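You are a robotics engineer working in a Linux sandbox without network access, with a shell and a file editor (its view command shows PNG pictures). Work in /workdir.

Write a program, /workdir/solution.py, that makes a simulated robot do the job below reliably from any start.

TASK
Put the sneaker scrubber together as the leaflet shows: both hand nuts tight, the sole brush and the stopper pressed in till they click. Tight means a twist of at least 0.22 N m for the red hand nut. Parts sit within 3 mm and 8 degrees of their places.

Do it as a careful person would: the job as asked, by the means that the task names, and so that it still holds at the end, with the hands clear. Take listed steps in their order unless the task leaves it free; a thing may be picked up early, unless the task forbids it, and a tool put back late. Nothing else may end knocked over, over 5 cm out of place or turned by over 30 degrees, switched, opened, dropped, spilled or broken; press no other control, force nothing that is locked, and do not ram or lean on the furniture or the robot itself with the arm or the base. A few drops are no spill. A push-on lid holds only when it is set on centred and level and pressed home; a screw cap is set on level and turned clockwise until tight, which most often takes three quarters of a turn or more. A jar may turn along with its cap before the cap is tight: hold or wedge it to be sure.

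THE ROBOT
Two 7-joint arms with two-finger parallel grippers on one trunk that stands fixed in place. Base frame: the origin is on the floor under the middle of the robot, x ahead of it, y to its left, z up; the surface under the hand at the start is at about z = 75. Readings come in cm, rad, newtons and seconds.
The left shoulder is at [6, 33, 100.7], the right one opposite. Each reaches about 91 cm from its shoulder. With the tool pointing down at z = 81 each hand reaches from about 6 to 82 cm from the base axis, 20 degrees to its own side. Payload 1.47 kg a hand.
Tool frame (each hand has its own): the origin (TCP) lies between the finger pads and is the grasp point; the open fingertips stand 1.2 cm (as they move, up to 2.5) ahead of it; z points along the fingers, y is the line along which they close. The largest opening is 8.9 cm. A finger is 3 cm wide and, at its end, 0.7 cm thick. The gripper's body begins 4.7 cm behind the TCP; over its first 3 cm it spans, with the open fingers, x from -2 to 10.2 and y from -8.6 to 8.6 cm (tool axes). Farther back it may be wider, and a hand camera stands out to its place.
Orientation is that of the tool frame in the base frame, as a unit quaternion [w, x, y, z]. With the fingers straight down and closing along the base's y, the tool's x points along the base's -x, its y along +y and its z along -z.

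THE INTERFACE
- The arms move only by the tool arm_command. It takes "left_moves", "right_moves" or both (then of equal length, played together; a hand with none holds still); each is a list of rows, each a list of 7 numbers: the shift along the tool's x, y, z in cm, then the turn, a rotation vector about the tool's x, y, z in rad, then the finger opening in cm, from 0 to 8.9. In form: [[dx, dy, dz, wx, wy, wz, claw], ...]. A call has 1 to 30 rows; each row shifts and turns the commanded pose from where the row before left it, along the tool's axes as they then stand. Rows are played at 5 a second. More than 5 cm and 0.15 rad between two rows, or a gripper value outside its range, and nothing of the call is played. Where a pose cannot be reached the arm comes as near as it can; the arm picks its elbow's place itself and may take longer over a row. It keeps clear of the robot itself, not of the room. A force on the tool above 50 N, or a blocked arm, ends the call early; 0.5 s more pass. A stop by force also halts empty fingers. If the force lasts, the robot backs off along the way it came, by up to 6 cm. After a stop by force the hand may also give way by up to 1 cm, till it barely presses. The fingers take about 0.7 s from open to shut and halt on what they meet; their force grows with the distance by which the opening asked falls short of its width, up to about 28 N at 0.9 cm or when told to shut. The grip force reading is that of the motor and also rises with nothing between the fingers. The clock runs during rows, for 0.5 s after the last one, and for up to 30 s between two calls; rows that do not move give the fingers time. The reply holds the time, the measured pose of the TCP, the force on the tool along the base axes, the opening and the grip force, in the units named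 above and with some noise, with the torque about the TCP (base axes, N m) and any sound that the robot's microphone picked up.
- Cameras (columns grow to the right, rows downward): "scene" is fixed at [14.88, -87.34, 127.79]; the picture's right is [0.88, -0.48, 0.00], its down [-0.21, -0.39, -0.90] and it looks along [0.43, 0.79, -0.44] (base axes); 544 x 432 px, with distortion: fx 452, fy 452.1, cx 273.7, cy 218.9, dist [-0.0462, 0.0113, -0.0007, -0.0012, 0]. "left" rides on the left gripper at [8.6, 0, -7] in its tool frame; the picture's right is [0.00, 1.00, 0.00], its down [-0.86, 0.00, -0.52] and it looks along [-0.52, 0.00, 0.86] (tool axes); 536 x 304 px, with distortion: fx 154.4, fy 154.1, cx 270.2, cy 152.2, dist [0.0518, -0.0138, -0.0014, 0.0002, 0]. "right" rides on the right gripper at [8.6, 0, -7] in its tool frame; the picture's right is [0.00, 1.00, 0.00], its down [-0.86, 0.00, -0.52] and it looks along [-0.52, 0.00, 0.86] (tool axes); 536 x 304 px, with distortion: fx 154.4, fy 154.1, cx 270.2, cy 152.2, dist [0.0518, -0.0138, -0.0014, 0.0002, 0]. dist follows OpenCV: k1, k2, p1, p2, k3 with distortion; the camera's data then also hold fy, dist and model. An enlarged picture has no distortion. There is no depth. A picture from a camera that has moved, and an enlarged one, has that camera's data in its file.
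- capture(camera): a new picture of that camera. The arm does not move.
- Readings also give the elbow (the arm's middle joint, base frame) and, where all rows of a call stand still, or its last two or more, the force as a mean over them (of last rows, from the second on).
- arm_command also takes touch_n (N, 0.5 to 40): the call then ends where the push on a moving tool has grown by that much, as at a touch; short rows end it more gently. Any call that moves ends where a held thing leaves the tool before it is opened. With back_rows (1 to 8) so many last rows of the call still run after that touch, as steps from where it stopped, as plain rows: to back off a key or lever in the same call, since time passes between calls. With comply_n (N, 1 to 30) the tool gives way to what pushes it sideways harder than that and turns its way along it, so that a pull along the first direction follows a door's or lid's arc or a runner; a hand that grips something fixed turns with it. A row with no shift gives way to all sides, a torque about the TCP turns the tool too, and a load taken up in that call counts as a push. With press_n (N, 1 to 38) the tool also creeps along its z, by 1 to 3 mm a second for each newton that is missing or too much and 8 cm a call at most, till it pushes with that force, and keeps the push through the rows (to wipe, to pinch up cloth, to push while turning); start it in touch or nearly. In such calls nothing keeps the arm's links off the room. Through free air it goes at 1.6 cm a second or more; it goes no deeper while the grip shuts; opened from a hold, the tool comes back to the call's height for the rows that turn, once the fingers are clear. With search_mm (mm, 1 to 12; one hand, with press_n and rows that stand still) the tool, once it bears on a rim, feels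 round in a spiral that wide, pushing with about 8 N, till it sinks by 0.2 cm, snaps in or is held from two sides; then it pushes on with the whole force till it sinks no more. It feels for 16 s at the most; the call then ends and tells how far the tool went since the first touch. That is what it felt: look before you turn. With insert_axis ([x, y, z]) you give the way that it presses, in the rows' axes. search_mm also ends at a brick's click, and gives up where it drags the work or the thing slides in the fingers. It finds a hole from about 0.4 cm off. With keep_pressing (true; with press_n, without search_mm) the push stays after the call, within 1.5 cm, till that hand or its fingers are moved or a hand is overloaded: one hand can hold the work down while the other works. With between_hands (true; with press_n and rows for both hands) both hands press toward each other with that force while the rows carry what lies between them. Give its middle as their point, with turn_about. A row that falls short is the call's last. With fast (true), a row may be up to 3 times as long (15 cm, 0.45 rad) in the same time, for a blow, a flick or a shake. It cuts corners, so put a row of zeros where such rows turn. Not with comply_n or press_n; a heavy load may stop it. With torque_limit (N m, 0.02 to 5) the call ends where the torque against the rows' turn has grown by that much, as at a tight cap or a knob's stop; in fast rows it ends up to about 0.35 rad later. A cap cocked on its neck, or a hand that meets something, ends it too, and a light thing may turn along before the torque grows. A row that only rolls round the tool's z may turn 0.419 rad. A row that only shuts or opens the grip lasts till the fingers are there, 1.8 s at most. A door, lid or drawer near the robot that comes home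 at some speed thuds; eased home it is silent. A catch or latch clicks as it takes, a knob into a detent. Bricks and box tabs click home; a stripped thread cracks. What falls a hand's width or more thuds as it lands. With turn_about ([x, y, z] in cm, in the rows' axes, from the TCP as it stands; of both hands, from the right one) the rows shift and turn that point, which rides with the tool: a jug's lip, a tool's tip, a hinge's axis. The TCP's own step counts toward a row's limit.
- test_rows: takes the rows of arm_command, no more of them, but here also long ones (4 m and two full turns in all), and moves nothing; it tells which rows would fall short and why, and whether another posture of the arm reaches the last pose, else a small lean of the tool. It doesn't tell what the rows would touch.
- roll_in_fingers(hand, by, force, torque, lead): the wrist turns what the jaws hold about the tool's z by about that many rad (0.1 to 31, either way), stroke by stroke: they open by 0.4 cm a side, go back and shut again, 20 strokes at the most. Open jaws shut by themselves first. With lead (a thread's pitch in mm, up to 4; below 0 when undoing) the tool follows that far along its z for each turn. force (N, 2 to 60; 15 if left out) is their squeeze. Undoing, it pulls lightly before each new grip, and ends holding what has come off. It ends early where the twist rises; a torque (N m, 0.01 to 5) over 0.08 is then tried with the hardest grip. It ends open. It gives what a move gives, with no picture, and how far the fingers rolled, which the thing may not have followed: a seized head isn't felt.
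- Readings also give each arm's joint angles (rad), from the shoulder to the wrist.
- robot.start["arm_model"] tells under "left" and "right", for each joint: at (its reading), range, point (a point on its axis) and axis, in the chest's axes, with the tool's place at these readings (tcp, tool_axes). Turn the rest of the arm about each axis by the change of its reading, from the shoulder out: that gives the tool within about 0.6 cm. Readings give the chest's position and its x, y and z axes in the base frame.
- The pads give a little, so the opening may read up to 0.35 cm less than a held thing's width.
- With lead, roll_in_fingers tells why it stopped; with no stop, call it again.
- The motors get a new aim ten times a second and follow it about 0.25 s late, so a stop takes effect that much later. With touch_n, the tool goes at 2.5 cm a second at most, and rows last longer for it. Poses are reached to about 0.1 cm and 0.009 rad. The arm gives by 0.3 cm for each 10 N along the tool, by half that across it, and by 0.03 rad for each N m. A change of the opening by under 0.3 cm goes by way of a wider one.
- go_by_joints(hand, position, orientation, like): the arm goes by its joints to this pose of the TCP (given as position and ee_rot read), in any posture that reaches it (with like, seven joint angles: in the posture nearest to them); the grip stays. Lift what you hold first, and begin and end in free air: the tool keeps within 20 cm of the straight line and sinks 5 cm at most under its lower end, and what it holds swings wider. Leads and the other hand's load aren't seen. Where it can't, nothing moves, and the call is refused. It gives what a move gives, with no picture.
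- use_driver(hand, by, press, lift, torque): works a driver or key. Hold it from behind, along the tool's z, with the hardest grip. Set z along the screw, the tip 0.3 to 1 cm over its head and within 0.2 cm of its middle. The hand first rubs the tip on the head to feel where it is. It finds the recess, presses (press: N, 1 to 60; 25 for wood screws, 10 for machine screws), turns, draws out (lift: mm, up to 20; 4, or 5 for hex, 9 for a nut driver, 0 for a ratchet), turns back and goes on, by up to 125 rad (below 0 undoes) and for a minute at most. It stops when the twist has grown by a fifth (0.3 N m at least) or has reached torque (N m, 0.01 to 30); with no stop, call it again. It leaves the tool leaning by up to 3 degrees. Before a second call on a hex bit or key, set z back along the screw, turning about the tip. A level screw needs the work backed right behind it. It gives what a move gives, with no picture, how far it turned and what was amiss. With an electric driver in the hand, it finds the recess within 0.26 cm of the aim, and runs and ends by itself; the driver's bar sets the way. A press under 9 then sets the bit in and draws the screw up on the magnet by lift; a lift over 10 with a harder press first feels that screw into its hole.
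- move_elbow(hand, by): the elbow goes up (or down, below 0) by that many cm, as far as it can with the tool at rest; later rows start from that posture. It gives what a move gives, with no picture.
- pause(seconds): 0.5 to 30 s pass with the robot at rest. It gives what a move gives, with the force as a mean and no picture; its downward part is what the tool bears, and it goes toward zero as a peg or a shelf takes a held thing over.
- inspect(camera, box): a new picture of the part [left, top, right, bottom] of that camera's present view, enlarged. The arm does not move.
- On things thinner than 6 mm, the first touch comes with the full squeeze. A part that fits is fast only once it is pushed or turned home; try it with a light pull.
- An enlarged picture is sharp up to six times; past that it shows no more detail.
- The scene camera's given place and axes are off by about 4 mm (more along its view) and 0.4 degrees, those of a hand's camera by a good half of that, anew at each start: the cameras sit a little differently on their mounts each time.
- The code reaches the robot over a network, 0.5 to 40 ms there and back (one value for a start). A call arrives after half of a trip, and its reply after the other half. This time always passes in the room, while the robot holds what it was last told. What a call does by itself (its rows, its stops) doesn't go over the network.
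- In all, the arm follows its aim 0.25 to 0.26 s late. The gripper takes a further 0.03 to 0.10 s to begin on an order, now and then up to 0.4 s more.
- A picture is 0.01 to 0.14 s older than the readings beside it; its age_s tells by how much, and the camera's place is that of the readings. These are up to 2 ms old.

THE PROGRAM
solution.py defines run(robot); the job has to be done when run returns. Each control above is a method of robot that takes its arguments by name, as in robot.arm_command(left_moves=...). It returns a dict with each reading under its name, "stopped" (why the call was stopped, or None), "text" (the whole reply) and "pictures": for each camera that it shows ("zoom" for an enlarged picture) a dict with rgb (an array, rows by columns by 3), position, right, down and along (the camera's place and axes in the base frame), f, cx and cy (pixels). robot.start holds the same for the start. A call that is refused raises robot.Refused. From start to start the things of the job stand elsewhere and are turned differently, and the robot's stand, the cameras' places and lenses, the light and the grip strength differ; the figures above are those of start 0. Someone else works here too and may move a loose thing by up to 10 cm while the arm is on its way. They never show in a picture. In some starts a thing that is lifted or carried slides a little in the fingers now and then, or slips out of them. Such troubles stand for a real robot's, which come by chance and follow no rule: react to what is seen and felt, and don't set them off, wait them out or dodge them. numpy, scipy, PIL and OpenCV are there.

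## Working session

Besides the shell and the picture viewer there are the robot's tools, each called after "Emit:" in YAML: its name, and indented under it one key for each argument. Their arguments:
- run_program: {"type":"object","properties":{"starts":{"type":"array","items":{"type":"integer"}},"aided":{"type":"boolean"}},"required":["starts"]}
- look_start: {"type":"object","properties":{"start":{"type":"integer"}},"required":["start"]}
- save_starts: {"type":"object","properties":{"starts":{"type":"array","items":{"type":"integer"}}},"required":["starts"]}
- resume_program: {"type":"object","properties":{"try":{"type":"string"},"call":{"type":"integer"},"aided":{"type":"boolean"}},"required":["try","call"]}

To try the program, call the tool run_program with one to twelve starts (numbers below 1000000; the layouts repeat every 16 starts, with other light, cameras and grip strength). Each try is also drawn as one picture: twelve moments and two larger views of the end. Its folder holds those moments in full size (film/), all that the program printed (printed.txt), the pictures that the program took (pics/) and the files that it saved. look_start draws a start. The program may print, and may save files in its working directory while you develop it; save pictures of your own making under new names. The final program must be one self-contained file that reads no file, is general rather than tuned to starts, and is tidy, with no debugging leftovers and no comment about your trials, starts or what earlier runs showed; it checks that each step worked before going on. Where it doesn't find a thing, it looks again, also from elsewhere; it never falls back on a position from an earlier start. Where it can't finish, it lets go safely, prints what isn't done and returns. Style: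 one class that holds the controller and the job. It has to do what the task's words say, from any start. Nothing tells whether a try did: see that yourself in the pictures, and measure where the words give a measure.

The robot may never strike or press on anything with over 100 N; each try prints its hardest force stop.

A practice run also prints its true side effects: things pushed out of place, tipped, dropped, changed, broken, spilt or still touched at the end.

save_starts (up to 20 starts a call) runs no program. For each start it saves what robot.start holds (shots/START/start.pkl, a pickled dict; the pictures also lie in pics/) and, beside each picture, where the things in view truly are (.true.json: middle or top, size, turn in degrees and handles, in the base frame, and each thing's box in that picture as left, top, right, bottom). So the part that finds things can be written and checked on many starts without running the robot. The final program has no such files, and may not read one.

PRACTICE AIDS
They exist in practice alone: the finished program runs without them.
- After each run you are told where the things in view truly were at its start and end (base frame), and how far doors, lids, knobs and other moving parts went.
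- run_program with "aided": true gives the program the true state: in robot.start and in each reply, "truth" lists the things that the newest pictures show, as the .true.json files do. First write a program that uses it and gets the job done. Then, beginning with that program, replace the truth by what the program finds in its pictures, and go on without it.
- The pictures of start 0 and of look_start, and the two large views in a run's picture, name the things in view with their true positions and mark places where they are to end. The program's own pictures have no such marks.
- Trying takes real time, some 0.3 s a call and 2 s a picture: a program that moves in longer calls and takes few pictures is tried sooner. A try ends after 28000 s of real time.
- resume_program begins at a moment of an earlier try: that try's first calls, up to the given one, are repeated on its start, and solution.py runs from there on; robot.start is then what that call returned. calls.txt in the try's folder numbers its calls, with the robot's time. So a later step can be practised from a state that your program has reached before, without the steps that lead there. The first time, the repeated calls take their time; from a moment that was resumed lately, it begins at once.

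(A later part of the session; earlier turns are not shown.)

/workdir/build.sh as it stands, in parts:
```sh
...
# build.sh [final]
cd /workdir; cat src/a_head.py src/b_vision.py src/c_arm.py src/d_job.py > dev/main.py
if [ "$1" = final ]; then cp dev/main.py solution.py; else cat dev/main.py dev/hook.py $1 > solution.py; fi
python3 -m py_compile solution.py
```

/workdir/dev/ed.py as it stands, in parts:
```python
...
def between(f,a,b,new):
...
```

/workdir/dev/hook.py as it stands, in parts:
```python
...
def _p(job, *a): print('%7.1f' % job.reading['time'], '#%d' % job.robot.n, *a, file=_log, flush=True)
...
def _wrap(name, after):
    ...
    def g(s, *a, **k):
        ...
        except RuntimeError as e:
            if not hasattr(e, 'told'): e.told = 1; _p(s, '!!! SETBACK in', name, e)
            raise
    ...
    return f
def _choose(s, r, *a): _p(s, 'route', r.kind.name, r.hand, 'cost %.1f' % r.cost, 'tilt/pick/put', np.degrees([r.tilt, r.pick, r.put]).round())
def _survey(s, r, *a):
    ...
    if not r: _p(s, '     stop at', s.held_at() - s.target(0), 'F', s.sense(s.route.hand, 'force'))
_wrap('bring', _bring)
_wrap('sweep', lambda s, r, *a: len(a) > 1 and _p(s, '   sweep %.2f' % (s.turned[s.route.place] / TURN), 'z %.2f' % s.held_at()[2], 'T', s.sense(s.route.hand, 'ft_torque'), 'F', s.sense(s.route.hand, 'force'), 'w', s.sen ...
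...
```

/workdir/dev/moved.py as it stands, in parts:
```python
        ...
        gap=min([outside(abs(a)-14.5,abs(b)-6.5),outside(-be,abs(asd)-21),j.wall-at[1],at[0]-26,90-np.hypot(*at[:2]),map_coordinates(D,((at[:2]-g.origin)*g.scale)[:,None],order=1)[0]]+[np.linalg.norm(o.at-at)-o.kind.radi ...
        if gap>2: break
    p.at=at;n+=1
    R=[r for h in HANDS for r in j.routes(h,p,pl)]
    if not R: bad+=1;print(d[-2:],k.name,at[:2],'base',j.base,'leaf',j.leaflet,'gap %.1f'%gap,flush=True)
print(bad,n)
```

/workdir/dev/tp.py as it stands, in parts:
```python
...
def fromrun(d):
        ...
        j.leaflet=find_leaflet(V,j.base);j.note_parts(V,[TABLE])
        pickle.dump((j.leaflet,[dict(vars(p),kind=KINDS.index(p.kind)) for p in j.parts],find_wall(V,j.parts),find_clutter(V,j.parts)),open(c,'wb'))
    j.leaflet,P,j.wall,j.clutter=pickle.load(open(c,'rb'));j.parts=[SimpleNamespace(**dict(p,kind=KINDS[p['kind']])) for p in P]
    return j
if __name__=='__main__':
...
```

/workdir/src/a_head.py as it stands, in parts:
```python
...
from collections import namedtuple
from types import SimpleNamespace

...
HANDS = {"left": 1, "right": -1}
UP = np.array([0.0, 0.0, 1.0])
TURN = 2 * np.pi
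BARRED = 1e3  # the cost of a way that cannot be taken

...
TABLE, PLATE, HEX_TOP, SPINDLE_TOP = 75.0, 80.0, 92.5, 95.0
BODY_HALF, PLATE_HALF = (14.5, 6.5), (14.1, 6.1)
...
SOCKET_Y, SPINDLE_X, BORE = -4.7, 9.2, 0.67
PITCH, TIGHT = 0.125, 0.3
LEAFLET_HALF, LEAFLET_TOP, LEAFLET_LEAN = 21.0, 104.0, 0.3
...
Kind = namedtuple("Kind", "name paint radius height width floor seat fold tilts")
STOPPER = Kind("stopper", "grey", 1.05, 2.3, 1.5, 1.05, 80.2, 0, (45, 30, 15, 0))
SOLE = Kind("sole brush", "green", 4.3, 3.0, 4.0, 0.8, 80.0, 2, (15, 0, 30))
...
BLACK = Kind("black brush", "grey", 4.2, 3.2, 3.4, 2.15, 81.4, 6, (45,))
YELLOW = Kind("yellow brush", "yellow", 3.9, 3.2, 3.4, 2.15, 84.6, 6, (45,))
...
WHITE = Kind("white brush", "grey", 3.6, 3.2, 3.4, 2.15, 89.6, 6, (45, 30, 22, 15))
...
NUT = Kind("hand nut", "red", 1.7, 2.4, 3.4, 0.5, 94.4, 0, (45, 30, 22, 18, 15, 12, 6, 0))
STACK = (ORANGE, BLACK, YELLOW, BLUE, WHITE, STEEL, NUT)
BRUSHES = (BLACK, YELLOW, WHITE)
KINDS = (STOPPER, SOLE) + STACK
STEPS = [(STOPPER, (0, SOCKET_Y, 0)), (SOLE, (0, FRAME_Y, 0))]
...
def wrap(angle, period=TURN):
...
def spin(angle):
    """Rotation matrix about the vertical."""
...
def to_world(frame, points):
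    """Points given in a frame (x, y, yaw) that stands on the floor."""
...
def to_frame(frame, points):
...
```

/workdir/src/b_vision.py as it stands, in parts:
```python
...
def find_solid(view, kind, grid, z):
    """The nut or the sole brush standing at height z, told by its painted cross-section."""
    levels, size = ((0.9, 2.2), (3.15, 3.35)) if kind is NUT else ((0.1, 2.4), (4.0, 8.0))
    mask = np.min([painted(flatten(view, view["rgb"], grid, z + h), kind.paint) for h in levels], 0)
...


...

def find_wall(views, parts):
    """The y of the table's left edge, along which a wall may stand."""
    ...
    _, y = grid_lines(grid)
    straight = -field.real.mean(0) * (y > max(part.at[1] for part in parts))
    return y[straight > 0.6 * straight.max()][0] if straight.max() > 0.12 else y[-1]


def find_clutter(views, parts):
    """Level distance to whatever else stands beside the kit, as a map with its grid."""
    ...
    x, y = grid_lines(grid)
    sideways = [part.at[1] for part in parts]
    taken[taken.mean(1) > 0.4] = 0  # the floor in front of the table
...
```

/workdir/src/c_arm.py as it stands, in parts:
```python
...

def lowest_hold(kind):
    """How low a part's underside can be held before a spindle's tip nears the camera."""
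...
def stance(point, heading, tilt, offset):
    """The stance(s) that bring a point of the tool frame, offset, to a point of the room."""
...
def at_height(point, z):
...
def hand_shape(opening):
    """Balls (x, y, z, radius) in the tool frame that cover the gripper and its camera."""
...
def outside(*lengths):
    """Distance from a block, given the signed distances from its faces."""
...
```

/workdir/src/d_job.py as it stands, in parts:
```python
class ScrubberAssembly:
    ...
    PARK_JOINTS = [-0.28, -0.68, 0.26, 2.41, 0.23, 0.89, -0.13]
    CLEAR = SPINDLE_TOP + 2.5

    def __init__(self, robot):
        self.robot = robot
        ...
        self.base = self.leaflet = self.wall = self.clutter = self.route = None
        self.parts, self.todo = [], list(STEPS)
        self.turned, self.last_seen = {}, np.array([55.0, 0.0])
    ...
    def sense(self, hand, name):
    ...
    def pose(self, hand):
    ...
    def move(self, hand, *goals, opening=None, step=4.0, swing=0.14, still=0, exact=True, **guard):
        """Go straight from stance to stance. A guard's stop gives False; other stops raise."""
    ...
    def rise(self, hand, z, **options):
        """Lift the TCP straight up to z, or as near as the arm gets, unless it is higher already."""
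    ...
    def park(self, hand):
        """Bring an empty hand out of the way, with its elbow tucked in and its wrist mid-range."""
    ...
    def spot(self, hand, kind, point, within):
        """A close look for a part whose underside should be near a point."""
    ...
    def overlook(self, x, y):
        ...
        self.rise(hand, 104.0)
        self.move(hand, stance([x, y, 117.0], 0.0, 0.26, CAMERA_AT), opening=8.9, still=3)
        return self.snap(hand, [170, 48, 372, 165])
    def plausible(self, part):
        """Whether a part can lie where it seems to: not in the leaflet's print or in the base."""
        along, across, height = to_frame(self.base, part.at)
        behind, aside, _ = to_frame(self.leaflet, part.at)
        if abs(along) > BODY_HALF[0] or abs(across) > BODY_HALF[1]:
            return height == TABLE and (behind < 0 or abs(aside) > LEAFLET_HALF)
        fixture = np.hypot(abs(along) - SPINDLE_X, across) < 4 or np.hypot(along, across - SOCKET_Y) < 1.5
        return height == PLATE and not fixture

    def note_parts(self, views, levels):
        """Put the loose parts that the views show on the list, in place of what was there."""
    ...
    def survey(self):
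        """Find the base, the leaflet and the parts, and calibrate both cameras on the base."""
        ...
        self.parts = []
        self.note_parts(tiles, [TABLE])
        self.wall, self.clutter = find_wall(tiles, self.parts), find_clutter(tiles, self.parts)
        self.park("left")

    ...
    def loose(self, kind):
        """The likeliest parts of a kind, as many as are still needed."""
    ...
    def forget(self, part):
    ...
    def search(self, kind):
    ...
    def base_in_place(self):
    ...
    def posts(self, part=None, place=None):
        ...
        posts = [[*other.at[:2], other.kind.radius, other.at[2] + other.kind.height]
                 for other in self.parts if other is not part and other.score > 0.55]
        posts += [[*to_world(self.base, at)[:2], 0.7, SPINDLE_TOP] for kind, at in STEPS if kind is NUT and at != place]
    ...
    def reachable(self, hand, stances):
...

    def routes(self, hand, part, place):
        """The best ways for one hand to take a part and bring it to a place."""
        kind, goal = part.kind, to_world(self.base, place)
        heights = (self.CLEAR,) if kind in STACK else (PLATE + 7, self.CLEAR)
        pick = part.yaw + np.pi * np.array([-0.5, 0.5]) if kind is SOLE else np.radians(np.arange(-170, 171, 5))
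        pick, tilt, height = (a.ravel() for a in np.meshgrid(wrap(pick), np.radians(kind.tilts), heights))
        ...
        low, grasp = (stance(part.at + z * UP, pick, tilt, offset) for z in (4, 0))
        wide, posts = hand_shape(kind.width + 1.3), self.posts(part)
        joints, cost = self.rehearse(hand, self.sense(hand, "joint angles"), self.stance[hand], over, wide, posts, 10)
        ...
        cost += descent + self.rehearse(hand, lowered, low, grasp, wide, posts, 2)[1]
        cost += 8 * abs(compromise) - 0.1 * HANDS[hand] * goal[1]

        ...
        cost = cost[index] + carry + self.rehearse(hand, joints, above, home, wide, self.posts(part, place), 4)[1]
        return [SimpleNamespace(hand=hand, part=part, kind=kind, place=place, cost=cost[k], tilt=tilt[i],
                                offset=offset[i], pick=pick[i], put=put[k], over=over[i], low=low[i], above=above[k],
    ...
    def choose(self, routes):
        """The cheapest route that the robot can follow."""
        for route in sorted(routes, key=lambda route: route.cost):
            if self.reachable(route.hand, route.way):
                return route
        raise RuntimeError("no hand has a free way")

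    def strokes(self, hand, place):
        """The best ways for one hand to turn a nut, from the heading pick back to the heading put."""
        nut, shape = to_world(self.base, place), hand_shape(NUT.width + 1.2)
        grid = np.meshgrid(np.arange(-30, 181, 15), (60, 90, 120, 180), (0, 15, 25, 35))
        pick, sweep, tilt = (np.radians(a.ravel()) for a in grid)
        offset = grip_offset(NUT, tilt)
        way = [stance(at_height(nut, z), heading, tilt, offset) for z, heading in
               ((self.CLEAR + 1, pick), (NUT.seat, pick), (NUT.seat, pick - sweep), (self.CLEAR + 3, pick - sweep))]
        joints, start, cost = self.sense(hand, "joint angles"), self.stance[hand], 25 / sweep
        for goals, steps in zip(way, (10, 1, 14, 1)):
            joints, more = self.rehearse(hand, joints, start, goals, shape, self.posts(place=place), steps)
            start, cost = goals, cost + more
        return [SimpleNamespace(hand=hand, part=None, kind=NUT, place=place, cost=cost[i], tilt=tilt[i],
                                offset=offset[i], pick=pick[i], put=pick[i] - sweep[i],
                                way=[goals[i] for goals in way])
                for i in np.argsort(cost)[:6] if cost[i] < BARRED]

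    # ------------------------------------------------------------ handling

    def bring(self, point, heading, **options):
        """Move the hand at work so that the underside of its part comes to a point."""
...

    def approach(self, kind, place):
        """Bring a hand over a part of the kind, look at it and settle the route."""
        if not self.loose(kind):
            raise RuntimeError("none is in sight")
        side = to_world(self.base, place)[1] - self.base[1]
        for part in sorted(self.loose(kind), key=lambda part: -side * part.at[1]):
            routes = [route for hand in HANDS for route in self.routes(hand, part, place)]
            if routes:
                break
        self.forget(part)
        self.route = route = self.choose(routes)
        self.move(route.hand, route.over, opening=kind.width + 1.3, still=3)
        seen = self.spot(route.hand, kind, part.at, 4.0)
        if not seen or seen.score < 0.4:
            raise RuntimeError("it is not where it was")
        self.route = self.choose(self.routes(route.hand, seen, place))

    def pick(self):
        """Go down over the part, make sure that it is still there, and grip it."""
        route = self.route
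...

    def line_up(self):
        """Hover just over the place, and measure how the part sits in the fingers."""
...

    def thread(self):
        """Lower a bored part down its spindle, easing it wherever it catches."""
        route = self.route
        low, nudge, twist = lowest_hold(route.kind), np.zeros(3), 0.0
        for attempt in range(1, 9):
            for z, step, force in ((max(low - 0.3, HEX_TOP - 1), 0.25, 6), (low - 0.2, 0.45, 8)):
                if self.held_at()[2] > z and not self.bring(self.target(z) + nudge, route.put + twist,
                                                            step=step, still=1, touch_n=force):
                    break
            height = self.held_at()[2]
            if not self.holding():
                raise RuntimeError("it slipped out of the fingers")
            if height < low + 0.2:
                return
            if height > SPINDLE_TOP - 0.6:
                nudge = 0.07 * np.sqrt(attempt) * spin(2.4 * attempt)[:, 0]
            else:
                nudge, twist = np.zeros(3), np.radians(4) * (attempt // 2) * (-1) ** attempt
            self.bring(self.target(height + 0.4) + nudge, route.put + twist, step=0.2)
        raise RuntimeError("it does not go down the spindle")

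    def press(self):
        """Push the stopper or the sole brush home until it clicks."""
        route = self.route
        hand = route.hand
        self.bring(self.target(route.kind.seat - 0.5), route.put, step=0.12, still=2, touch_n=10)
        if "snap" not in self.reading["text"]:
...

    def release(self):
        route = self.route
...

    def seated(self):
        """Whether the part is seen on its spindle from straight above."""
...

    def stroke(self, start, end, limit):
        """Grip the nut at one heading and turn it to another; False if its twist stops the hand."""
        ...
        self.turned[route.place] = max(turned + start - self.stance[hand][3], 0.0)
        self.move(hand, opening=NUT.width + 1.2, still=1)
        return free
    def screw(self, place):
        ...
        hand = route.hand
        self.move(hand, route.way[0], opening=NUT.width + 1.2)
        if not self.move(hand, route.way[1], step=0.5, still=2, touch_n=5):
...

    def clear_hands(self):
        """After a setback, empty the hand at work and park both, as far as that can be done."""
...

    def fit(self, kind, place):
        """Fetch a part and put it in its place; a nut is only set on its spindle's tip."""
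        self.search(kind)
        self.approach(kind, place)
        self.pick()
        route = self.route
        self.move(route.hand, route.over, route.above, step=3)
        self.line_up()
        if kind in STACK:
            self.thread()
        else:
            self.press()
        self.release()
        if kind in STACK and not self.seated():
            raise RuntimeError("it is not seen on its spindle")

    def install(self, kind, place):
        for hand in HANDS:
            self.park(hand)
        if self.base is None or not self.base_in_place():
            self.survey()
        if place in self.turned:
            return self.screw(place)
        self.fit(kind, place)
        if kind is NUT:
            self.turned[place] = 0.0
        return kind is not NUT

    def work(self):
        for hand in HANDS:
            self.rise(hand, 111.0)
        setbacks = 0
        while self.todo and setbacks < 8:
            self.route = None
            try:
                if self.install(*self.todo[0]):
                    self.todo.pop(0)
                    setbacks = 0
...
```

```bash
cd /workdir && head -40 runs/016_start19/log.txt | cut -c1-250; grep -B4 -A8 "grip missed" runs/016_start18/log.txt | cut -c1-200; grep -B4 -A6 "not where" runs/016_start27/log.txt | cut -c1-160;  grep -E "sweep|route hand|screw" runs/016_start27/log.txt | cut -c1-170 | head -34
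```

```text
          fit_base [-0.12 -0.02  0.12] 134.75
   60.4 #41 base [64.38 -3.02  4.64] leaflet [ 81.   -15.5    0.29] {'left': array([-0.12, -0.04,  0.41, -0.  , -0.  , -0.  ]), 'right': array([-0.12,  0.43, -0.03,  0.01, -0.  ,  0.  ])}
   60.4 #41 [('hand nut', 79.6, -44.8, 0.95), ('hand nut', 42.1, 17.7, 0.93), ('sole brush', 49.3, -15.7, 0.89), ('white brush', 66.5, -26.9, 0.75), ('orange ring', 49.6, 7.5, 0.75), ('white brush', 49.8, 16.4, 0.74), ('blue spacer', 64.6, 32.0, 0.73
   73.2 #44 route stopper right cost 2.6 tilt/pick/put [45. 10. 40.]
   76.3 #46   spot stopper [ 56.51 -22.67  75.  ] [-0.08 -0.1   0.  ] yaw 23.8 score 0.58
   76.3 #47 route stopper right cost 1.6 tilt/pick/put [45. 10. 40.]
   78.8 #49   spot stopper [ 56.42 -22.77  75.  ] [-0.01 -0.02  0.  ] yaw -18.2 score 0.49
   83.4 #51 !!! SETBACK in install the grip missed
          fit_base [-0.07 -0.   -0.12] 109.0
   90.8 #58 base [64.38 -3.02  4.64] leaflet [ 81.   -15.5    0.29] {'left': array([-0.12, -0.04,  0.41, -0.  , -0.  , -0.  ]), 'right': array([-0.12,  0.43, -0.03,  0.01, -0.  ,  0.  ])}
   90.8 #58 [('sole brush', 49.2, -16.0, 0.9), ('steel ring', 52.8, -1.0, 0.73), ('yellow brush', 46.9, -30.7, 0.68), ('blue spacer', 65.6, -42.7, 0.68), ('white brush', 66.5, -27.0, 0.67), ('black brush', 56.3, -45.0, 0.67), ('stopper', 56.5, -22.8,
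   93.5 #60 route stopper right cost 2.6 tilt/pick/put [ 45. -10. -10.]
   96.7 #62   spot stopper [ 56.52 -22.79  75.  ] [-0.06 -0.03  0.  ] yaw -29.4 score 0.60
   96.7 #63 route stopper right cost 1.6 tilt/pick/put [ 45. -10. -10.]
   99.0 #65   spot stopper [ 56.46 -22.82  75.  ] [-0.03 -0.05  0.  ] yaw -23.3 score 0.55
  110.0 #71   spot stopper [59.69 -2.75 82.02] [-0.04 -0.08  0.  ] yaw 10.0 score 0.50
  111.1 #72   line_up [ 0.05  0.04 81.67] F [0.2 0.4 0.2] w 1.44 q [-1.48 -0.81  2.06  2.13  0.21  0.11  0.89]
  111.1 #73    > arm_command ['heard: snap', 'stopped in row 18 (right hand): TOUCH']
  115.3 #73      stop at [-0.01 -0.01 80.1 ] F [ 0.5 -0.4 -0.1]
  115.3 #73   press [-0.01 -0.01 80.1 ] F [ 0.5 -0.4 -0.1] w 1.44 q [-1.5  -0.84  2.09  2.13  0.22  0.08  0.9 ]
  118.1 #75 DONE stopper
          fit_base [ 0.07  0.15 -0.18] 82.0
  121.1 #79 route sole brush right cost 6.5 tilt/pick/put [15. 73. -4.]
  124.3 #81   spot sole brush [ 49.18 -15.96  75.  ] [-0.05  0.22  0.  ] yaw 162.9 score 0.93
  124.3 #82 route sole brush right cost 5.9 tilt/pick/put [15. 73. -4.]
  127.1 #84   spot sole brush [ 49.13 -15.74  75.  ] NONE
  127.1 #84 !!! SETBACK in install it is not where it was
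          fit_base [ 0.04  0.09 -0.11] 80.0
  134.3 #91 base [64.38 -3.02  4.64] leaflet [ 81.   -15.5    0.29] {'left': array([-0.12, -0.04,  0.41, -0.  , -0.  , -0.  ]), 'right': array([-0.12,  0.43, -0.03,  0.01, -0.  ,  0.  ])}
  134.3 #91 [('sole brush', 53.3, -12.3, 0.99), ('yellow brush', 46.9, -30.7, 0.72), ('steel ring', 52.8, -1.0, 0.68), ('orange ring', 49.7, 7.6, 0.63), ('blue spacer', 65.6, -42.7, 0.68), ('white brush', 66.5, -27.0, 0.67), ('black brush', 56.3, -45
  137.3 #92 !!! SETBACK in choose no hand has a free way
          fit_base [ 0.07  0.12 -0.13] 82.0
  140.2 #95 base [64.38 -3.02  4.64] leaflet [ 81.   -15.5    0.29] {'left': array([-0.12, -0.04,  0.41, -0.  , -0.  , -0.  ]), 'right': array([-0.12,  0.43, -0.03,  0.01, -0.  ,  0.  ])}
  140.2 #95 [('sole brush', 53.4, -12.2, 0.98), ('orange ring', 49.6, 7.5, 0.72), ('yellow brush', 46.9, -30.7, 0.71), ('steel ring', 52.8, -1.1, 0.68), ('blue spacer', 65.6, -42.7, 0.68), ('white brush', 66.5, -27.0, 0.67), ('black brush', 56.3, -45
  142.8 #96 !!! SETBACK in choose no hand has a free way
          fit_base [-0.03 -0.01 -0.05] 116.0
  144.9 #99 base [64.38 -3.02  4.64] leaflet [ 81.   -15.5    0.29] {'left': array([-0.12, -0.04,  0.41, -0.  , -0.  , -0.  ]), 'right': array([-0.12,  0.43, -0.03,  0.01, -0.  ,  0.  ])}
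  144.9 #99 [('sole brush', 53.3, -12.2, 0.99), ('orange ring', 49.6, 7.5, 0.75), ('yellow brush', 46.8, -30.7, 0.71), ('steel ring', 52.8, -1.1, 0.69), ('blue spacer', 65.6, -42.7, 0.68), ('white brush', 66.5, -27.0, 0.67), ('black brush', 56.3, -45
  147.4 #100 !!! SETBACK in choose no hand has a free way
          fit_base [ 0.07  0.15 -0.13] 82.0
  279.2 #170 route yellow brush right cost 0.3 tilt/pick/put [ 45. -45. -53.]
  281.8 #172   spot yellow brush [ 39.03 -16.11  75.  ] [-0.08 -0.01  0.  ] yaw -24.6 score 0.66
  281.8 #173 route yellow brush right cost -0.4 tilt/pick/put [ 45. -45. -53.]
  284.7 #175   spot yellow brush [ 38.95 -16.12  75.  ] [-0.01  0.1   0.  ] yaw -24.7 score 0.58
  289.6 #177 !!! SETBACK in install the grip missed
          fit_base [ 0.03 -0.02  0.06] 93.0
  298.1 #184 base [66.3  -7.23  4.66] leaflet [77.5  -6.    0.03] {'left': array([-0.08,  0.07,  0.09,  0.  , -0.01, -0.  ]), 'right': array([-0.15,  0.04, -0.24, -0.  ,  0.  , -0.01])}
  298.1 #184 [('yellow brush', 43.3, -24.7, 0.72), ('white brush', 42.5, -38.1, 0.66), ('steel ring', 50.2, -5.9, 0.58), ('hand nut', 55.0, -19.3, 0.94), ('hand nut', 41.6, 30.7, 0.91), ('blue spacer'
  300.0 #186 route yellow brush right cost 0.4 tilt/pick/put [ 45. -55. -64.]
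  303.0 #188   spot yellow brush [ 43.32 -24.71  75.  ] [0. 0. 0.] yaw -23.6 score 0.67
  303.0 #189 route yellow brush right cost -0.3 tilt/pick/put [ 45. -55. -64.]
  305.8 #191   spot yellow brush [ 43.33 -24.7   75.  ] [-0.08  0.13  0.  ] yaw -23.8 score 0.61
  317.4 #197   spot yellow brush [ 65.87 -16.51  95.97] [0.02 0.03 0.  ] yaw 27.0 score 0.47
  106.8 #64 route sole brush right cost 6.8 tilt/pick/put [15. 90. -0.]
  110.5 #66   spot sole brush [44.85  0.8  75.  ] [0.   0.12 0.  ] yaw 179.3 score 0.93
  110.5 #67 route sole brush right cost 6.2 tilt/pick/put [15. 89. -0.]
  113.3 #69   spot sole brush [44.85  0.91 75.  ] NONE
  113.3 #69 !!! SETBACK in install it is not where it was
          fit_base [-0.02 -0.04  0.17] 106.0
  122.0 #76 base [65.99 -1.    4.71] leaflet [84.  -3.5 -0.1] {'left': array([-0.07,  0.08,  0.27, -0.  , -0.  , -0.  ]), 'right': array([ 0.06, -0.14, -0.21,  
  122.0 #76 [('hand nut', 55.6, -14.5, 0.96), ('sole brush', 50.1, -0.8, 0.95), ('orange ring', 46.1, -7.9, 0.77), ('white brush', 45.3, 18.5, 0.73), ('blue spa
  125.4 #78 route sole brush left cost 13.5 tilt/pick/put [  30. -100.   -0.]
  129.3 #80   spot sole brush [50.07 -0.76 75.  ] [ 0.05 -0.1   0.  ] yaw 170.2 score 0.98
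  129.3 #81 route sole brush left cost 13.9 tilt/pick/put [  30. -100.   -0.]
  552.6 #359 route hand nut right cost 4.2 tilt/pick/put [22. 15. 15.]
  556.0 #362 route hand nut right cost 3.3 tilt/pick/put [22. 15. 15.]
  582.2 #383 route hand nut right cost 13.9 tilt/pick/put [ 15.  75. -45.]
  595.7 #388    sweep 0.00 z 94.32 T [-0.06 -0.06  0.01] F [ 0.4 -1.5 -0.6] w 3.39 [ 0.53  0.53 -0.12  1.35 -0.2   1.18  1.28]
  606.3 #392    sweep 0.33 z 94.32 T [0.04 0.03 0.11] F [-0.9 -1.   3.1] w 3.4 [ 0.53  0.53 -0.12  1.34 -0.2   1.19  1.28]
  616.7 #396    sweep 0.67 z 94.24 T [ 0.02  0.03 -0.02] F [ 0.6 -1.9  3.6] w 3.43 [ 0.53  0.53 -0.12  1.35 -0.2   1.19  1.29]
  626.9 #400    sweep 1.00 z 94.25 T [-0.02 -0.09  0.02] F [2.4 0.6 0.8] w 3.39 [ 0.53  0.53 -0.11  1.34 -0.2   1.19  1.29]
  637.3 #404    sweep 1.33 z 94.19 T [-0.05  0.02  0.01] F [ 2.1  0.2 -0.2] w 3.42 [ 0.53  0.53 -0.11  1.35 -0.21  1.18  1.29]
  648.1 #408    sweep 1.67 z 94.09 T [-0.18  0.13 -0.01] F [ 0.8  1.6 -0.9] w 3.41 [ 0.53  0.53 -0.11  1.34 -0.2   1.19  1.29]
  658.7 #412    sweep 2.00 z 94.16 T [ 0.02 -0.04  0.03] F [-0.5  0.4  0.9] w 3.42 [ 0.52  0.53 -0.11  1.35 -0.2   1.18  1.29]
  669.0 #416    sweep 2.33 z 94.03 T [ 0.    0.02 -0.03] F [ 1.2 -0.1  0.1] w 3.4 [ 0.52  0.53 -0.11  1.35 -0.21  1.18  1.29]
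  678.9 #420    sweep 2.67 z 94.05 T [ 0.   -0.01  0.  ] F [1.2 0.3 1.4] w 3.4 [ 0.52  0.53 -0.11  1.35 -0.21  1.19  1.29]
  688.9 #424    sweep 3.00 z 94.02 T [0.04 0.04 0.03] F [-1.1 -2.   2.5] w 3.4 [ 0.52  0.53 -0.11  1.35 -0.21  1.19  1.29]
  699.4 #428    sweep 3.33 z 93.98 T [0.02 0.01 0.02] F [-0.3 -0.4  0.7] w 3.41 [ 0.52  0.53 -0.11  1.35 -0.21  1.18  1.29]
  709.4 #432    sweep 3.67 z 93.93 T [-0.04 -0.05  0.01] F [ 1.3 -1.8  2.5] w 3.37 [ 0.52  0.53 -0.11  1.35 -0.2   1.18  1.29]
  719.8 #436    sweep 4.00 z 93.95 T [-0.04  0.06  0.03] F [-0.3 -0.5  3.4] w 3.42 [ 0.52  0.53 -0.11  1.35 -0.21  1.18  1.29]
  729.9 #440    sweep 4.33 z 93.86 T [0.07 0.02 0.03] F [-0.6 -0.5  1.5] w 3.39 [ 0.52  0.53 -0.11  1.35 -0.2   1.18  1.29]
  739.9 #444    sweep 4.67 z 93.81 T [-0.05  0.09 -0.05] F [1.9 1.7 2.4] w 3.43 [ 0.53  0.53 -0.11  1.35 -0.21  1.18  1.29]
  749.8 #448    sweep 5.00 z 93.71 T [ 0.    0.02 -0.05] F [-1.9 -0.7  0.6] w 3.4 [ 0.53  0.53 -0.11  1.35 -0.21  1.18  1.29]
  763.7 #453    sweep 5.33 z 93.64 T [-0.03  0.03  0.02] F [2.9 0.8 0.2] w 3.37 [ 0.52  0.53 -0.11  1.36 -0.21  1.17  1.29]
  778.1 #458    sweep 5.67 z 93.62 T [0.06 0.   0.01] F [-2.8 -1.1  1. ] w 3.43 [ 0.53  0.53 -0.11  1.35 -0.21  1.18  1.28]
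  791.2 #462    sweep 6.00 z 93.63 T [-0.13  0.03 -0.21] F [ 2.4  2.1 -0.1] w 3.28 [ 0.44  0.44 -0.03  1.51 -0.2   1.01  0.86]
  797.8 #466    sweep 6.26 z 93.68 T [-0.07  0.   -0.2 ] F [0.1 0.8 0.1] w 3.27 [ 0.04  0.47  0.33  1.49  0.06  1.02 -0.87]
  803.4 #471   screw [-19.3  -20.81 106.83] F [-0.5 -0.6  0.1] w 4.98 q [-0.27 -0.68  0.26  2.42  0.23  0.89 -0.13]
  803.4 #473 route hand nut left cost 2.5 tilt/pick/put [ 45. -20.  10.]
  807.7 #476 route hand nut left cost 1.0 tilt/pick/put [ 45. -20.  10.]
  832.0 #494 route hand nut left cost 14.8 tilt/pick/put [ 15.  45. -75.]
  844.4 #499    sweep 0.00 z 94.35 T [0.   0.11 0.03] F [ 4.2 -0.7  1.2] w 3.41 [-0.46  0.92  1.31  1.35 -0.74  1.27 -0.56]
  855.1 #503    sweep 0.33 z 94.32 T [-0.04  0.04  0.01] F [1.2 0.8 2.9] w 3.4 [-0.45  0.91  1.28  1.35 -0.71  1.27 -0.58]
  865.5 #507    sweep 0.67 z 94.28 T [0.03 0.05 0.  ] F [-0.6 -0.8  1.8] w 3.4 [-0.45  0.92  1.29  1.34 -0.73  1.27 -0.57]
  875.9 #511    sweep 1.00 z 94.26 T [0.03 0.04 0.03] F [-2.7  1.8  1.1] w 3.39 [-0.45  0.91  1.28  1.35 -0.71  1.27 -0.57]
  886.2 #515    sweep 1.33 z 94.21 T [-0.05  0.    0.03] F [-2.1 -0.2  0.7] w 3.4 [-0.46  0.91  1.29  1.36 -0.73  1.26 -0.57]
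  896.6 #519    sweep 1.67 z 94.20 T [0. 0. 0.] F [ 0.2 -0.6 -0.2] w 3.41 [-0.45  0.9   1.27  1.35 -0.7   1.26 -0.58]
  907.0 #523    sweep 2.00 z 94.16 T [-0.02 -0.07  0.  ] F [-0.6 -1.1  1.5] w 3.43 [-0.45  0.9   1.27  1.36 -0.72  1.25 -0.57]
```

```bash
cd /workdir && ls runs/016_start19/v*.pkl | tail -22 | xargs -n1 basename | tr '\n' ' '; python3 -m dev.show 016_start19 2 1.4 $(ls runs/016_start19/v*.pkl | tail -4 | sed 's/.*v0*//; s/.pkl//')
```

```text
v0056.pkl v0058.pkl v0062.pkl v0065.pkl v0071.pkl v0078.pkl v0081.pkl v0084.pkl v0089.pkl v0091.pkl v0093.pkl v0095.pkl v0097.pkl v0099.pkl v0101.pkl v0103.pkl v0105.pkl v0107.pkl v0109.pkl v0111.pkl v0113.pkl v0115.pkl 
```

View /workdir/m1.png

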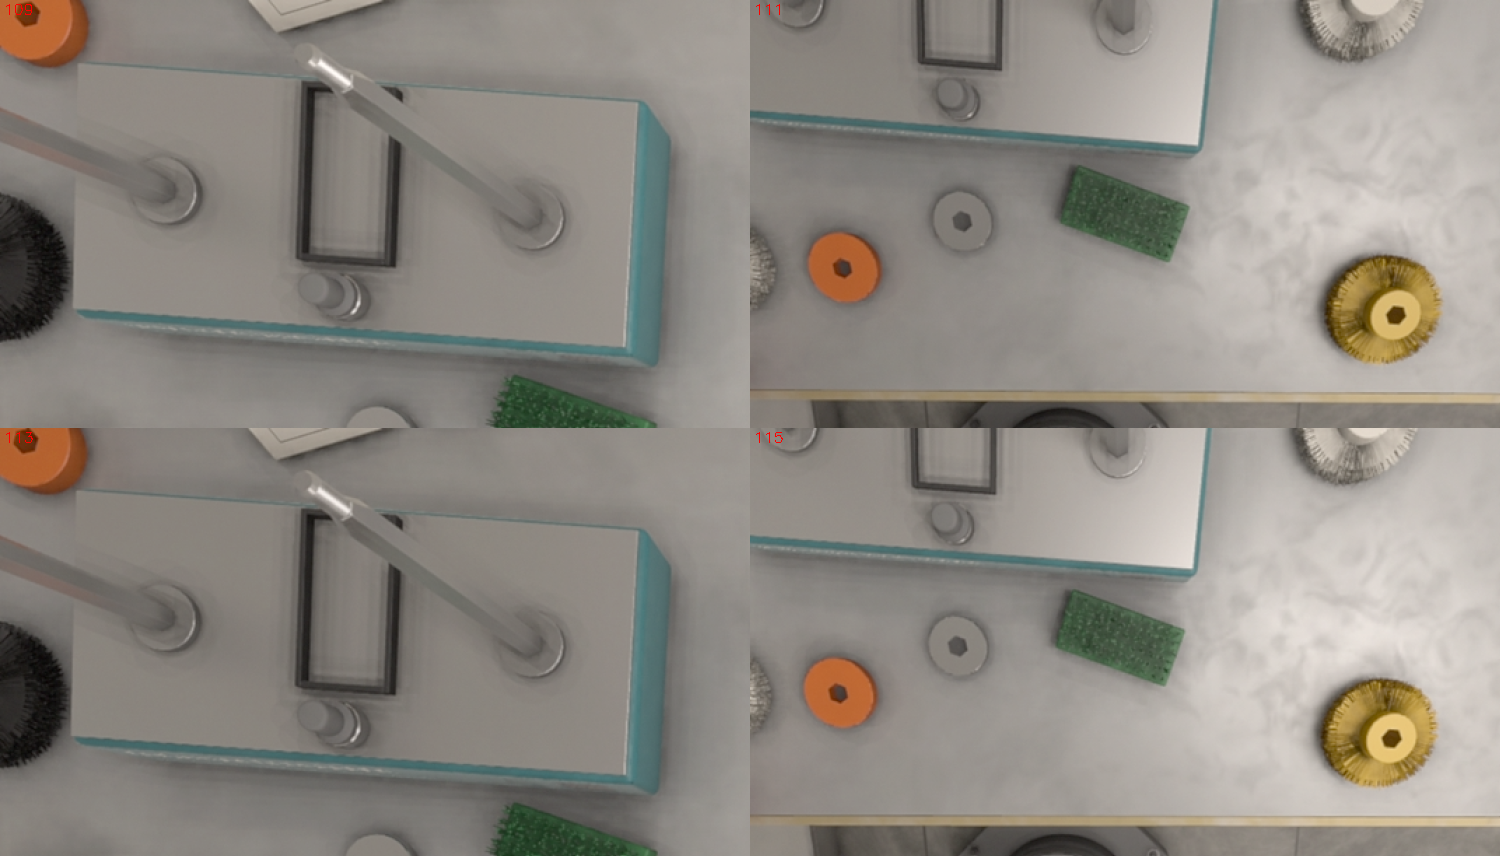

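```bash
cd /workdir && python3 - <<'E'
from dev.ed import *
sub('src/a_head.py',('1.05, 2.3, 1.5, 1.05, 80.2','1.05, 2.3, 1.5, 1.2, 80.2'),
('BRUSHES = (BLACK, YELLOW, WHITE)\n',''),("PITCH, TIGHT = 0.125, 0.3","SOLE_LENGTH, PITCH, TIGHT = 8.0, 0.125, 0.22"),
("BARRED = 1e3","WIDEST = 8.9\nBARRED = 1e3"))
sub('src/b_vision.py',("(4.0, 8.0))","(SOLE.width, SOLE_LENGTH))"))
sub('src/c_arm.py',('def lowest_hold','''def loose_grip(kind):
    """The opening at which the fingers pass a part freely."""
    return min(kind.width + 1.3, WIDEST)


def lowest_hold'''))
sub(J,("along, across, height = to_frame(self.base, part.at)","along, across, _ = to_frame(self.base, part.at)"),
("return height == TABLE and","return part.at[2] < PLATE and"),("return height == PLATE and","return part.at[2] > TABLE and"),
("opening=8.9","opening=WIDEST"),
("heights = (self.CLEAR,) if kind in STACK else (PLATE + 7, self.CLEAR)","heights = (PLATE + 7, self.CLEAR) if kind in (STOPPER, SOLE) else (self.CLEAR,)"),
("np.array([-0.5, 0.5]) if kind is SOLE else","np.array([-0.5, 0.5]) if kind.fold == 2 else"),
("hand_shape(kind.width + 1.3)","hand_shape(loose_grip(kind))"),("hand_shape(NUT.width + 1.2)","hand_shape(loose_grip(NUT))"),
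("self.move(hand, opening=NUT.width + 1.2, still=1)","self.move(hand, opening=loose_grip(NUT), still=1)"),
("route.way[0], opening=NUT.width + 1.2)","route.way[0], opening=loose_grip(NUT))"),
("""        self.note_parts(tiles, [TABLE])
""","""        self.note_parts(tiles, [TABLE])
        self.berths += [part.at for part in self.parts] + [to_world(base, TABLE * UP)]
"""),("find_wall(tiles, self.parts), find_clutter(tiles, self.parts)","find_wall(tiles, self.berths), find_clutter(tiles, self.berths, self.parts)"),
("self.parts, self.todo = [], list(STEPS)","self.parts, self.berths, self.todo = [], [], list(STEPS)"),
("""        for route in sorted(routes, key=lambda route: route.cost):
            if self.reachable(route.hand, route.way):
                return route
        raise RuntimeError("no hand has a free way")
""","""        for route in sorted(routes, key=lambda route: route.cost):
            if self.reachable(route.hand, route.way):
                return route
        raise RuntimeError("no hand has a free way")

    def open_place(self, part):
        \"\"\"The roomiest place for a part between the spots where the kit was laid out.\"\"\"
        spots = np.array([(one + other) / 2 for one in self.berths for other in self.berths])
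        places, posts = to_frame(self.base, spots), self.posts(part)
        room = np.min([outside(*(abs(places[:, :2]) - BODY_HALF).T) - 3, -to_frame(self.leaflet, spots)[:, 0] - 6,
                       (np.linalg.norm(spots[:, None, :2] - posts[:, :2], axis=2) - posts[:, 2]).min(1)], 0)
        best = np.argmax(np.minimum(room, part.kind.radius + 4) - 0.05 * np.linalg.norm(spots[:, :2] - (45, 0), axis=1))
        return (*places[best, :2], 0)

    def options(self, hands, part, place):
        \"\"\"Routes to a part's place and, if it lies too cramped for them, out to the open table.\"\"\"
        routes = [route for hand in hands for route in self.routes(hand, part, place)]
        if all(route.cost > self.DETOUR for route in routes):
            kind = part.kind._replace(seat=TABLE, tilts=(30, 45, 38, 22, 15, 8, 0))
            grips = [(kind, 0)] + [(kind._replace(width=SOLE_LENGTH), TURN / 4)] * (part.kind is SOLE)
            for hand, (kind, turn) in product(hands, grips):
                twin = SimpleNamespace(kind=kind, at=part.at, yaw=part.yaw + turn)
                routes += self.routes(hand, twin, self.open_place(part), self.DETOUR)
        return routes
"""),
("def routes(self, hand, part, place):","def routes(self, hand, part, place, surcharge=0):"),
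("cost += 8 * abs(compromise)","cost += surcharge + 8 * abs(compromise)"),
("    CLEAR = SPINDLE_TOP + 2.5\n","    CLEAR = SPINDLE_TOP + 2.5\n    DETOUR = 20  # the cost of setting a part down on the way\n"),
("if other is not part and other.score > 0.55]","if other.score > 0.55 and not (part and other.at is part.at)]"))
sub('src/a_head.py',("from types import","from itertools import product\nfrom types import"))
between(J,'    def approach(','    def pick(','''    def approach(self, kind, place):
        """Bring a hand over a part of the kind, look at it and settle the route."""
        if not self.loose(kind):
            raise RuntimeError("none is in sight")
        side = to_world(self.base, place)[1] - self.base[1]
        for part in sorted(self.loose(kind), key=lambda part: -side * part.at[1]):
            routes = self.options(HANDS, part, place)
            if routes:
                break
        self.forget(part)
        self.route = route = self.choose(routes)
        self.move(route.hand, route.over, opening=loose_grip(route.kind), still=3)
        seen = self.spot(route.hand, kind, part.at, 4.0)
        if not seen or seen.score < 0.4:
            raise RuntimeError("it is not where it was")
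        self.route = self.choose(self.options([route.hand], seen, place))
        return seen

''')
between(J,'    def pick(','    def line_up(','''    def pick(self, part):
        """Go down over a part, make sure that it is still there, and grip it."""
        route, kind = self.route, part.kind
        hand = route.hand
        self.move(hand, route.over, route.low, opening=loose_grip(route.kind), step=3, still=3)
        seen = self.spot(hand, kind, part.at, 1.2)
        if not seen or seen.score < 0.3 or (kind.fold and abs(wrap(seen.yaw - part.yaw, TURN / kind.fold)) > 0.12):
            raise RuntimeError("it is not where it was")
        if kind.fold == 6 or np.linalg.norm(seen.at - part.at) > 0.3:
            route.source = seen.at
        if not self.bring(route.source, route.pick, step=0.4, still=3, touch_n=5):
            raise RuntimeError("the hand met something")
        self.move(hand, opening=0, still=3)
        if not self.holding():
            raise RuntimeError("the grip missed")
        tcp, tool = self.pose(hand)
        route.offset = (route.source - tcp) @ tool * [1, 0, 1]

''')
sub(J,("hand=hand, part=part, kind=kind,","hand=hand, source=part.at, kind=kind,"),("hand=hand, part=None,","hand=hand, source=None,"))
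between(J,'    def thread(','    def press(','''    def thread(self):
        """Lower a bored part down its spindle, easing it wherever it catches."""
        route = self.route
        low, nudge, twist, last = lowest_hold(route.kind), np.zeros(3), 0.0, np.inf
        for attempt in range(8):
            for z, step in ((max(low - 0.3, HEX_TOP - 1), 0.25), (low - 0.2, 0.45)):
                if self.held_at()[2] > z and not self.bring(self.target(z) + nudge, route.put + twist, step=step,
                                                            still=1, touch_n=min(8 + 2 * attempt, 12)):
                    break
            height = self.held_at()[2]
            if not self.holding():
                raise RuntimeError("it slipped out of the fingers")
            # A part that has slid down in the fingers meets its seat early, each time at the same height.
            if height < low + 0.2 or (route.kind is not NUT and height < low + 1.2 and abs(height - last) < 0.12):
                return
            self.move(route.hand, still=4)
            if height > SPINDLE_TOP - 0.6:
                nudge = 0.07 * np.sqrt(attempt) * spin(2.4 * attempt)[:, 0]
            else:
                nudge = np.clip(nudge + 0.02 * at_height(self.sense(route.hand, "force"), 0), -0.2, 0.2)
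                twist = np.radians(4) * (attempt // 2) * (-1) ** attempt
            self.bring(self.target(height + 0.4) + nudge, route.put + twist, step=0.2)
            last = height
        raise RuntimeError("it does not go down the spindle")

''')
between(J,'    def release(','    def seated(','''    def set_down(self, point, heading):
        """Lower the held part until it rests at a point."""
        self.bring(point + 3 * UP, heading, step=3)
        self.bring(point, heading, step=0.3, still=1, touch_n=4)
        self.last_seen = point

    def release(self):
        route = self.route
        width = np.clip(self.sense(route.hand, "gripper_width") + 0.4, loose_grip(route.kind), WIDEST)
        self.move(route.hand, opening=width, still=1)
        self.rise(route.hand, self.CLEAR + 4, step=2.5)

''')
between(J,'    def stroke(','    def clear_hands(','''    def twist(self):
        """The torque with which the nut holds against being tightened."""
        hand = self.route.hand
        lever = (self.sense(hand, "position") - self.target(0)) / 100
        return (self.sense(hand, "ft_torque") + np.cross(lever, self.sense(hand, "force")))[2]

    def snug(self):
        """Go on turning the gripped nut in small steps; whether its twist is then well over tight."""
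        route, twists = self.route, [0.0, 0.0]
        while min(twists[-2:]) < 1.5 * TIGHT and self.stance[route.hand][3] > route.put:
            self.sweep(self.stance[route.hand][3] - 0.05, still=2)
            twists.append(self.twist())
        return np.sort(twists)[-2] > 1.25 * TIGHT

    def stroke(self, start, end, limit):
        """Grip the nut at one heading and turn it towards another; whether it has become tight."""
        route = self.route
        hand, turned = route.hand, self.turned[route.place]
        self.sweep(start, still=1)
        self.move(hand, opening=0, still=1)
        if not self.holding():
            del self.turned[route.place]
            raise RuntimeError("the nut is not on the spindle")
        sink = PITCH * (start - end) / TURN + 0.08 * (turned < TURN)
        free = self.sweep(end, sink, 0.13 if turned < 5.5 * TURN else 0.08, torque_limit=limit)
        self.turned[route.place] = max(turned + start - self.stance[hand][3], 0.0)
        tight = not free and end < start and self.snug()
        self.move(hand, opening=loose_grip(NUT), still=1)
        return tight

    def screw(self, place):
        """Turn a nut down for as long as the arm keeps its posture; True once it is tight."""
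        self.route = route = self.choose([stroke for hand in HANDS for stroke in self.strokes(hand, place)])
        hand = route.hand
        self.move(hand, route.way[0], opening=loose_grip(NUT))
        if not self.move(hand, route.way[1], step=0.5, still=2, touch_n=5):
            raise RuntimeError("the hand met something")
        tight, postures = False, []
        while not tight and (not postures or np.ptp(postures, axis=0).max() < 0.2):
            if self.turned[place] > 12 * TURN:
                raise RuntimeError("the nut does not tighten")
            tight = self.stroke(route.pick, route.put, 1.1 * TIGHT)
            postures.append(self.sense(hand, "joint angles"))
        if tight and self.turned[place] < 4 * TURN:
            self.stroke(route.put, route.pick, 4 * TIGHT)
            raise RuntimeError("the nut jammed before it was down")
        self.release()
        return tight

    def put_back(self):
        """Return a part that is still in the fingers to where it lay; False if it is gone or caught."""
        route = self.route
        if route.source is None or not self.holding():
            return False
        if not self.rise(route.hand, route.above[2], step=0.5, touch_n=8):
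            return False
        self.move(route.hand, route.over, route.low, step=3)
        self.set_down(route.source, route.pick)
        self.release()
        return True

''')
between(J,'    def fit(','    def work(','''    def fit(self, kind, place):
        """Fetch a part and put it in its place; False if it was only moved out into the open."""
        self.search(kind)
        self.pick(self.approach(kind, place))
        route = self.route
        self.move(route.hand, route.over, route.above, step=3)
        if route.place != place:
            self.set_down(self.target(TABLE), route.put)
        elif kind in STACK:
            try:
                self.line_up()
                self.thread()
            except RuntimeError:
                if self.put_back():
                    raise
        else:
            self.line_up()
            self.press()
        self.release()
        if route.kind in STACK and not self.seated():
            raise RuntimeError("it is not seen on its spindle")
        return route.place == place

    def install(self, kind, place):
        """Take one step further towards having a part in its place; True once it is."""
        for hand in HANDS:
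            self.park(hand)
        if self.base is None or not self.base_in_place():
            self.survey()
        if place in self.turned:
            return self.screw(place)
        fitted = self.fit(kind, place)
        if fitted and kind is NUT:
            self.turned[place] = 0.0
        return fitted and kind is not NUT

''')
sub('src/b_vision.py',("def find_wall(views, parts):","def find_wall(views, berths):"),("max(part.at[1] for part in parts))","max(berth[1] for berth in berths))"),
("def find_clutter(views, parts):","def find_clutter(views, berths, parts):"),("[part.at[1] for part in parts]","[berth[1] for berth in berths]"))
sub('dev/hook.py',("_wrap('bring', _bring)","_wrap('bring', _bring); _wrap('twist', lambda s, r: _p(s, '      twist %.2f' % r, 'w', s.sense(s.route.hand, 'gripper_width')))"),
("'!!! SETBACK in', name, e)","'!!! SETBACK in', name, e, [s.reading[h + '_gripper_width'] for h in HANDS])"),("np.degrees([r.tilt, r.pick, r.put]).round())","np.degrees([r.tilt, r.pick, r.put]).round(), '' if r.kind in KINDS else ('DETOUR', to_world(s.base, r.place)))"))
sub('dev/tp.py',("find_wall(V,j.parts),find_clutter(V,j.parts)","find_wall(V,[p.at for p in j.parts]),find_clutter(V,[p.at for p in j.parts],j.parts)"),("for p in P]\n","for p in P];j.berths=[p.at for p in j.parts]\n"))
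sub('dev/moved.py',("if gap>2: break","if gap>(0.8 if k is not SOLE else -0.5): break"),("""    R=[r for h in HANDS for r in j.routes(h,p,pl)]
""","""    R=sorted(j.options(HANDS,p,pl),key=lambda r:r.cost)
    if R and R[0].place!=pl: print('   detour',d[-2:],k.name,at[:2],'->',to_world(j.base,R[0].place)[:2],round(R[0].cost),[round(r.cost) for r in R if r.place==pl][:1],flush=True)
"""))
E
./build.sh; for d in runs/016*; do grep -o "\[('.*" $d/log.txt | python3 -c "
import sys,collections
for l in sys.stdin:
    c=collections.Counter(x[0] for x in eval(l)); e={k:v for k,v in c.items() if v>(1 if k in('stopper','sole brush') else 2)}
    if e: print('$d',[x for x in eval(l) if x[0] in e])
" | uniq | head -3; done; nohup python3 -m dev.moved 80 runs/014* runs/016_start18 runs/016_start19 > moved.txt 2>&1 &
```

```text
(no output)
```

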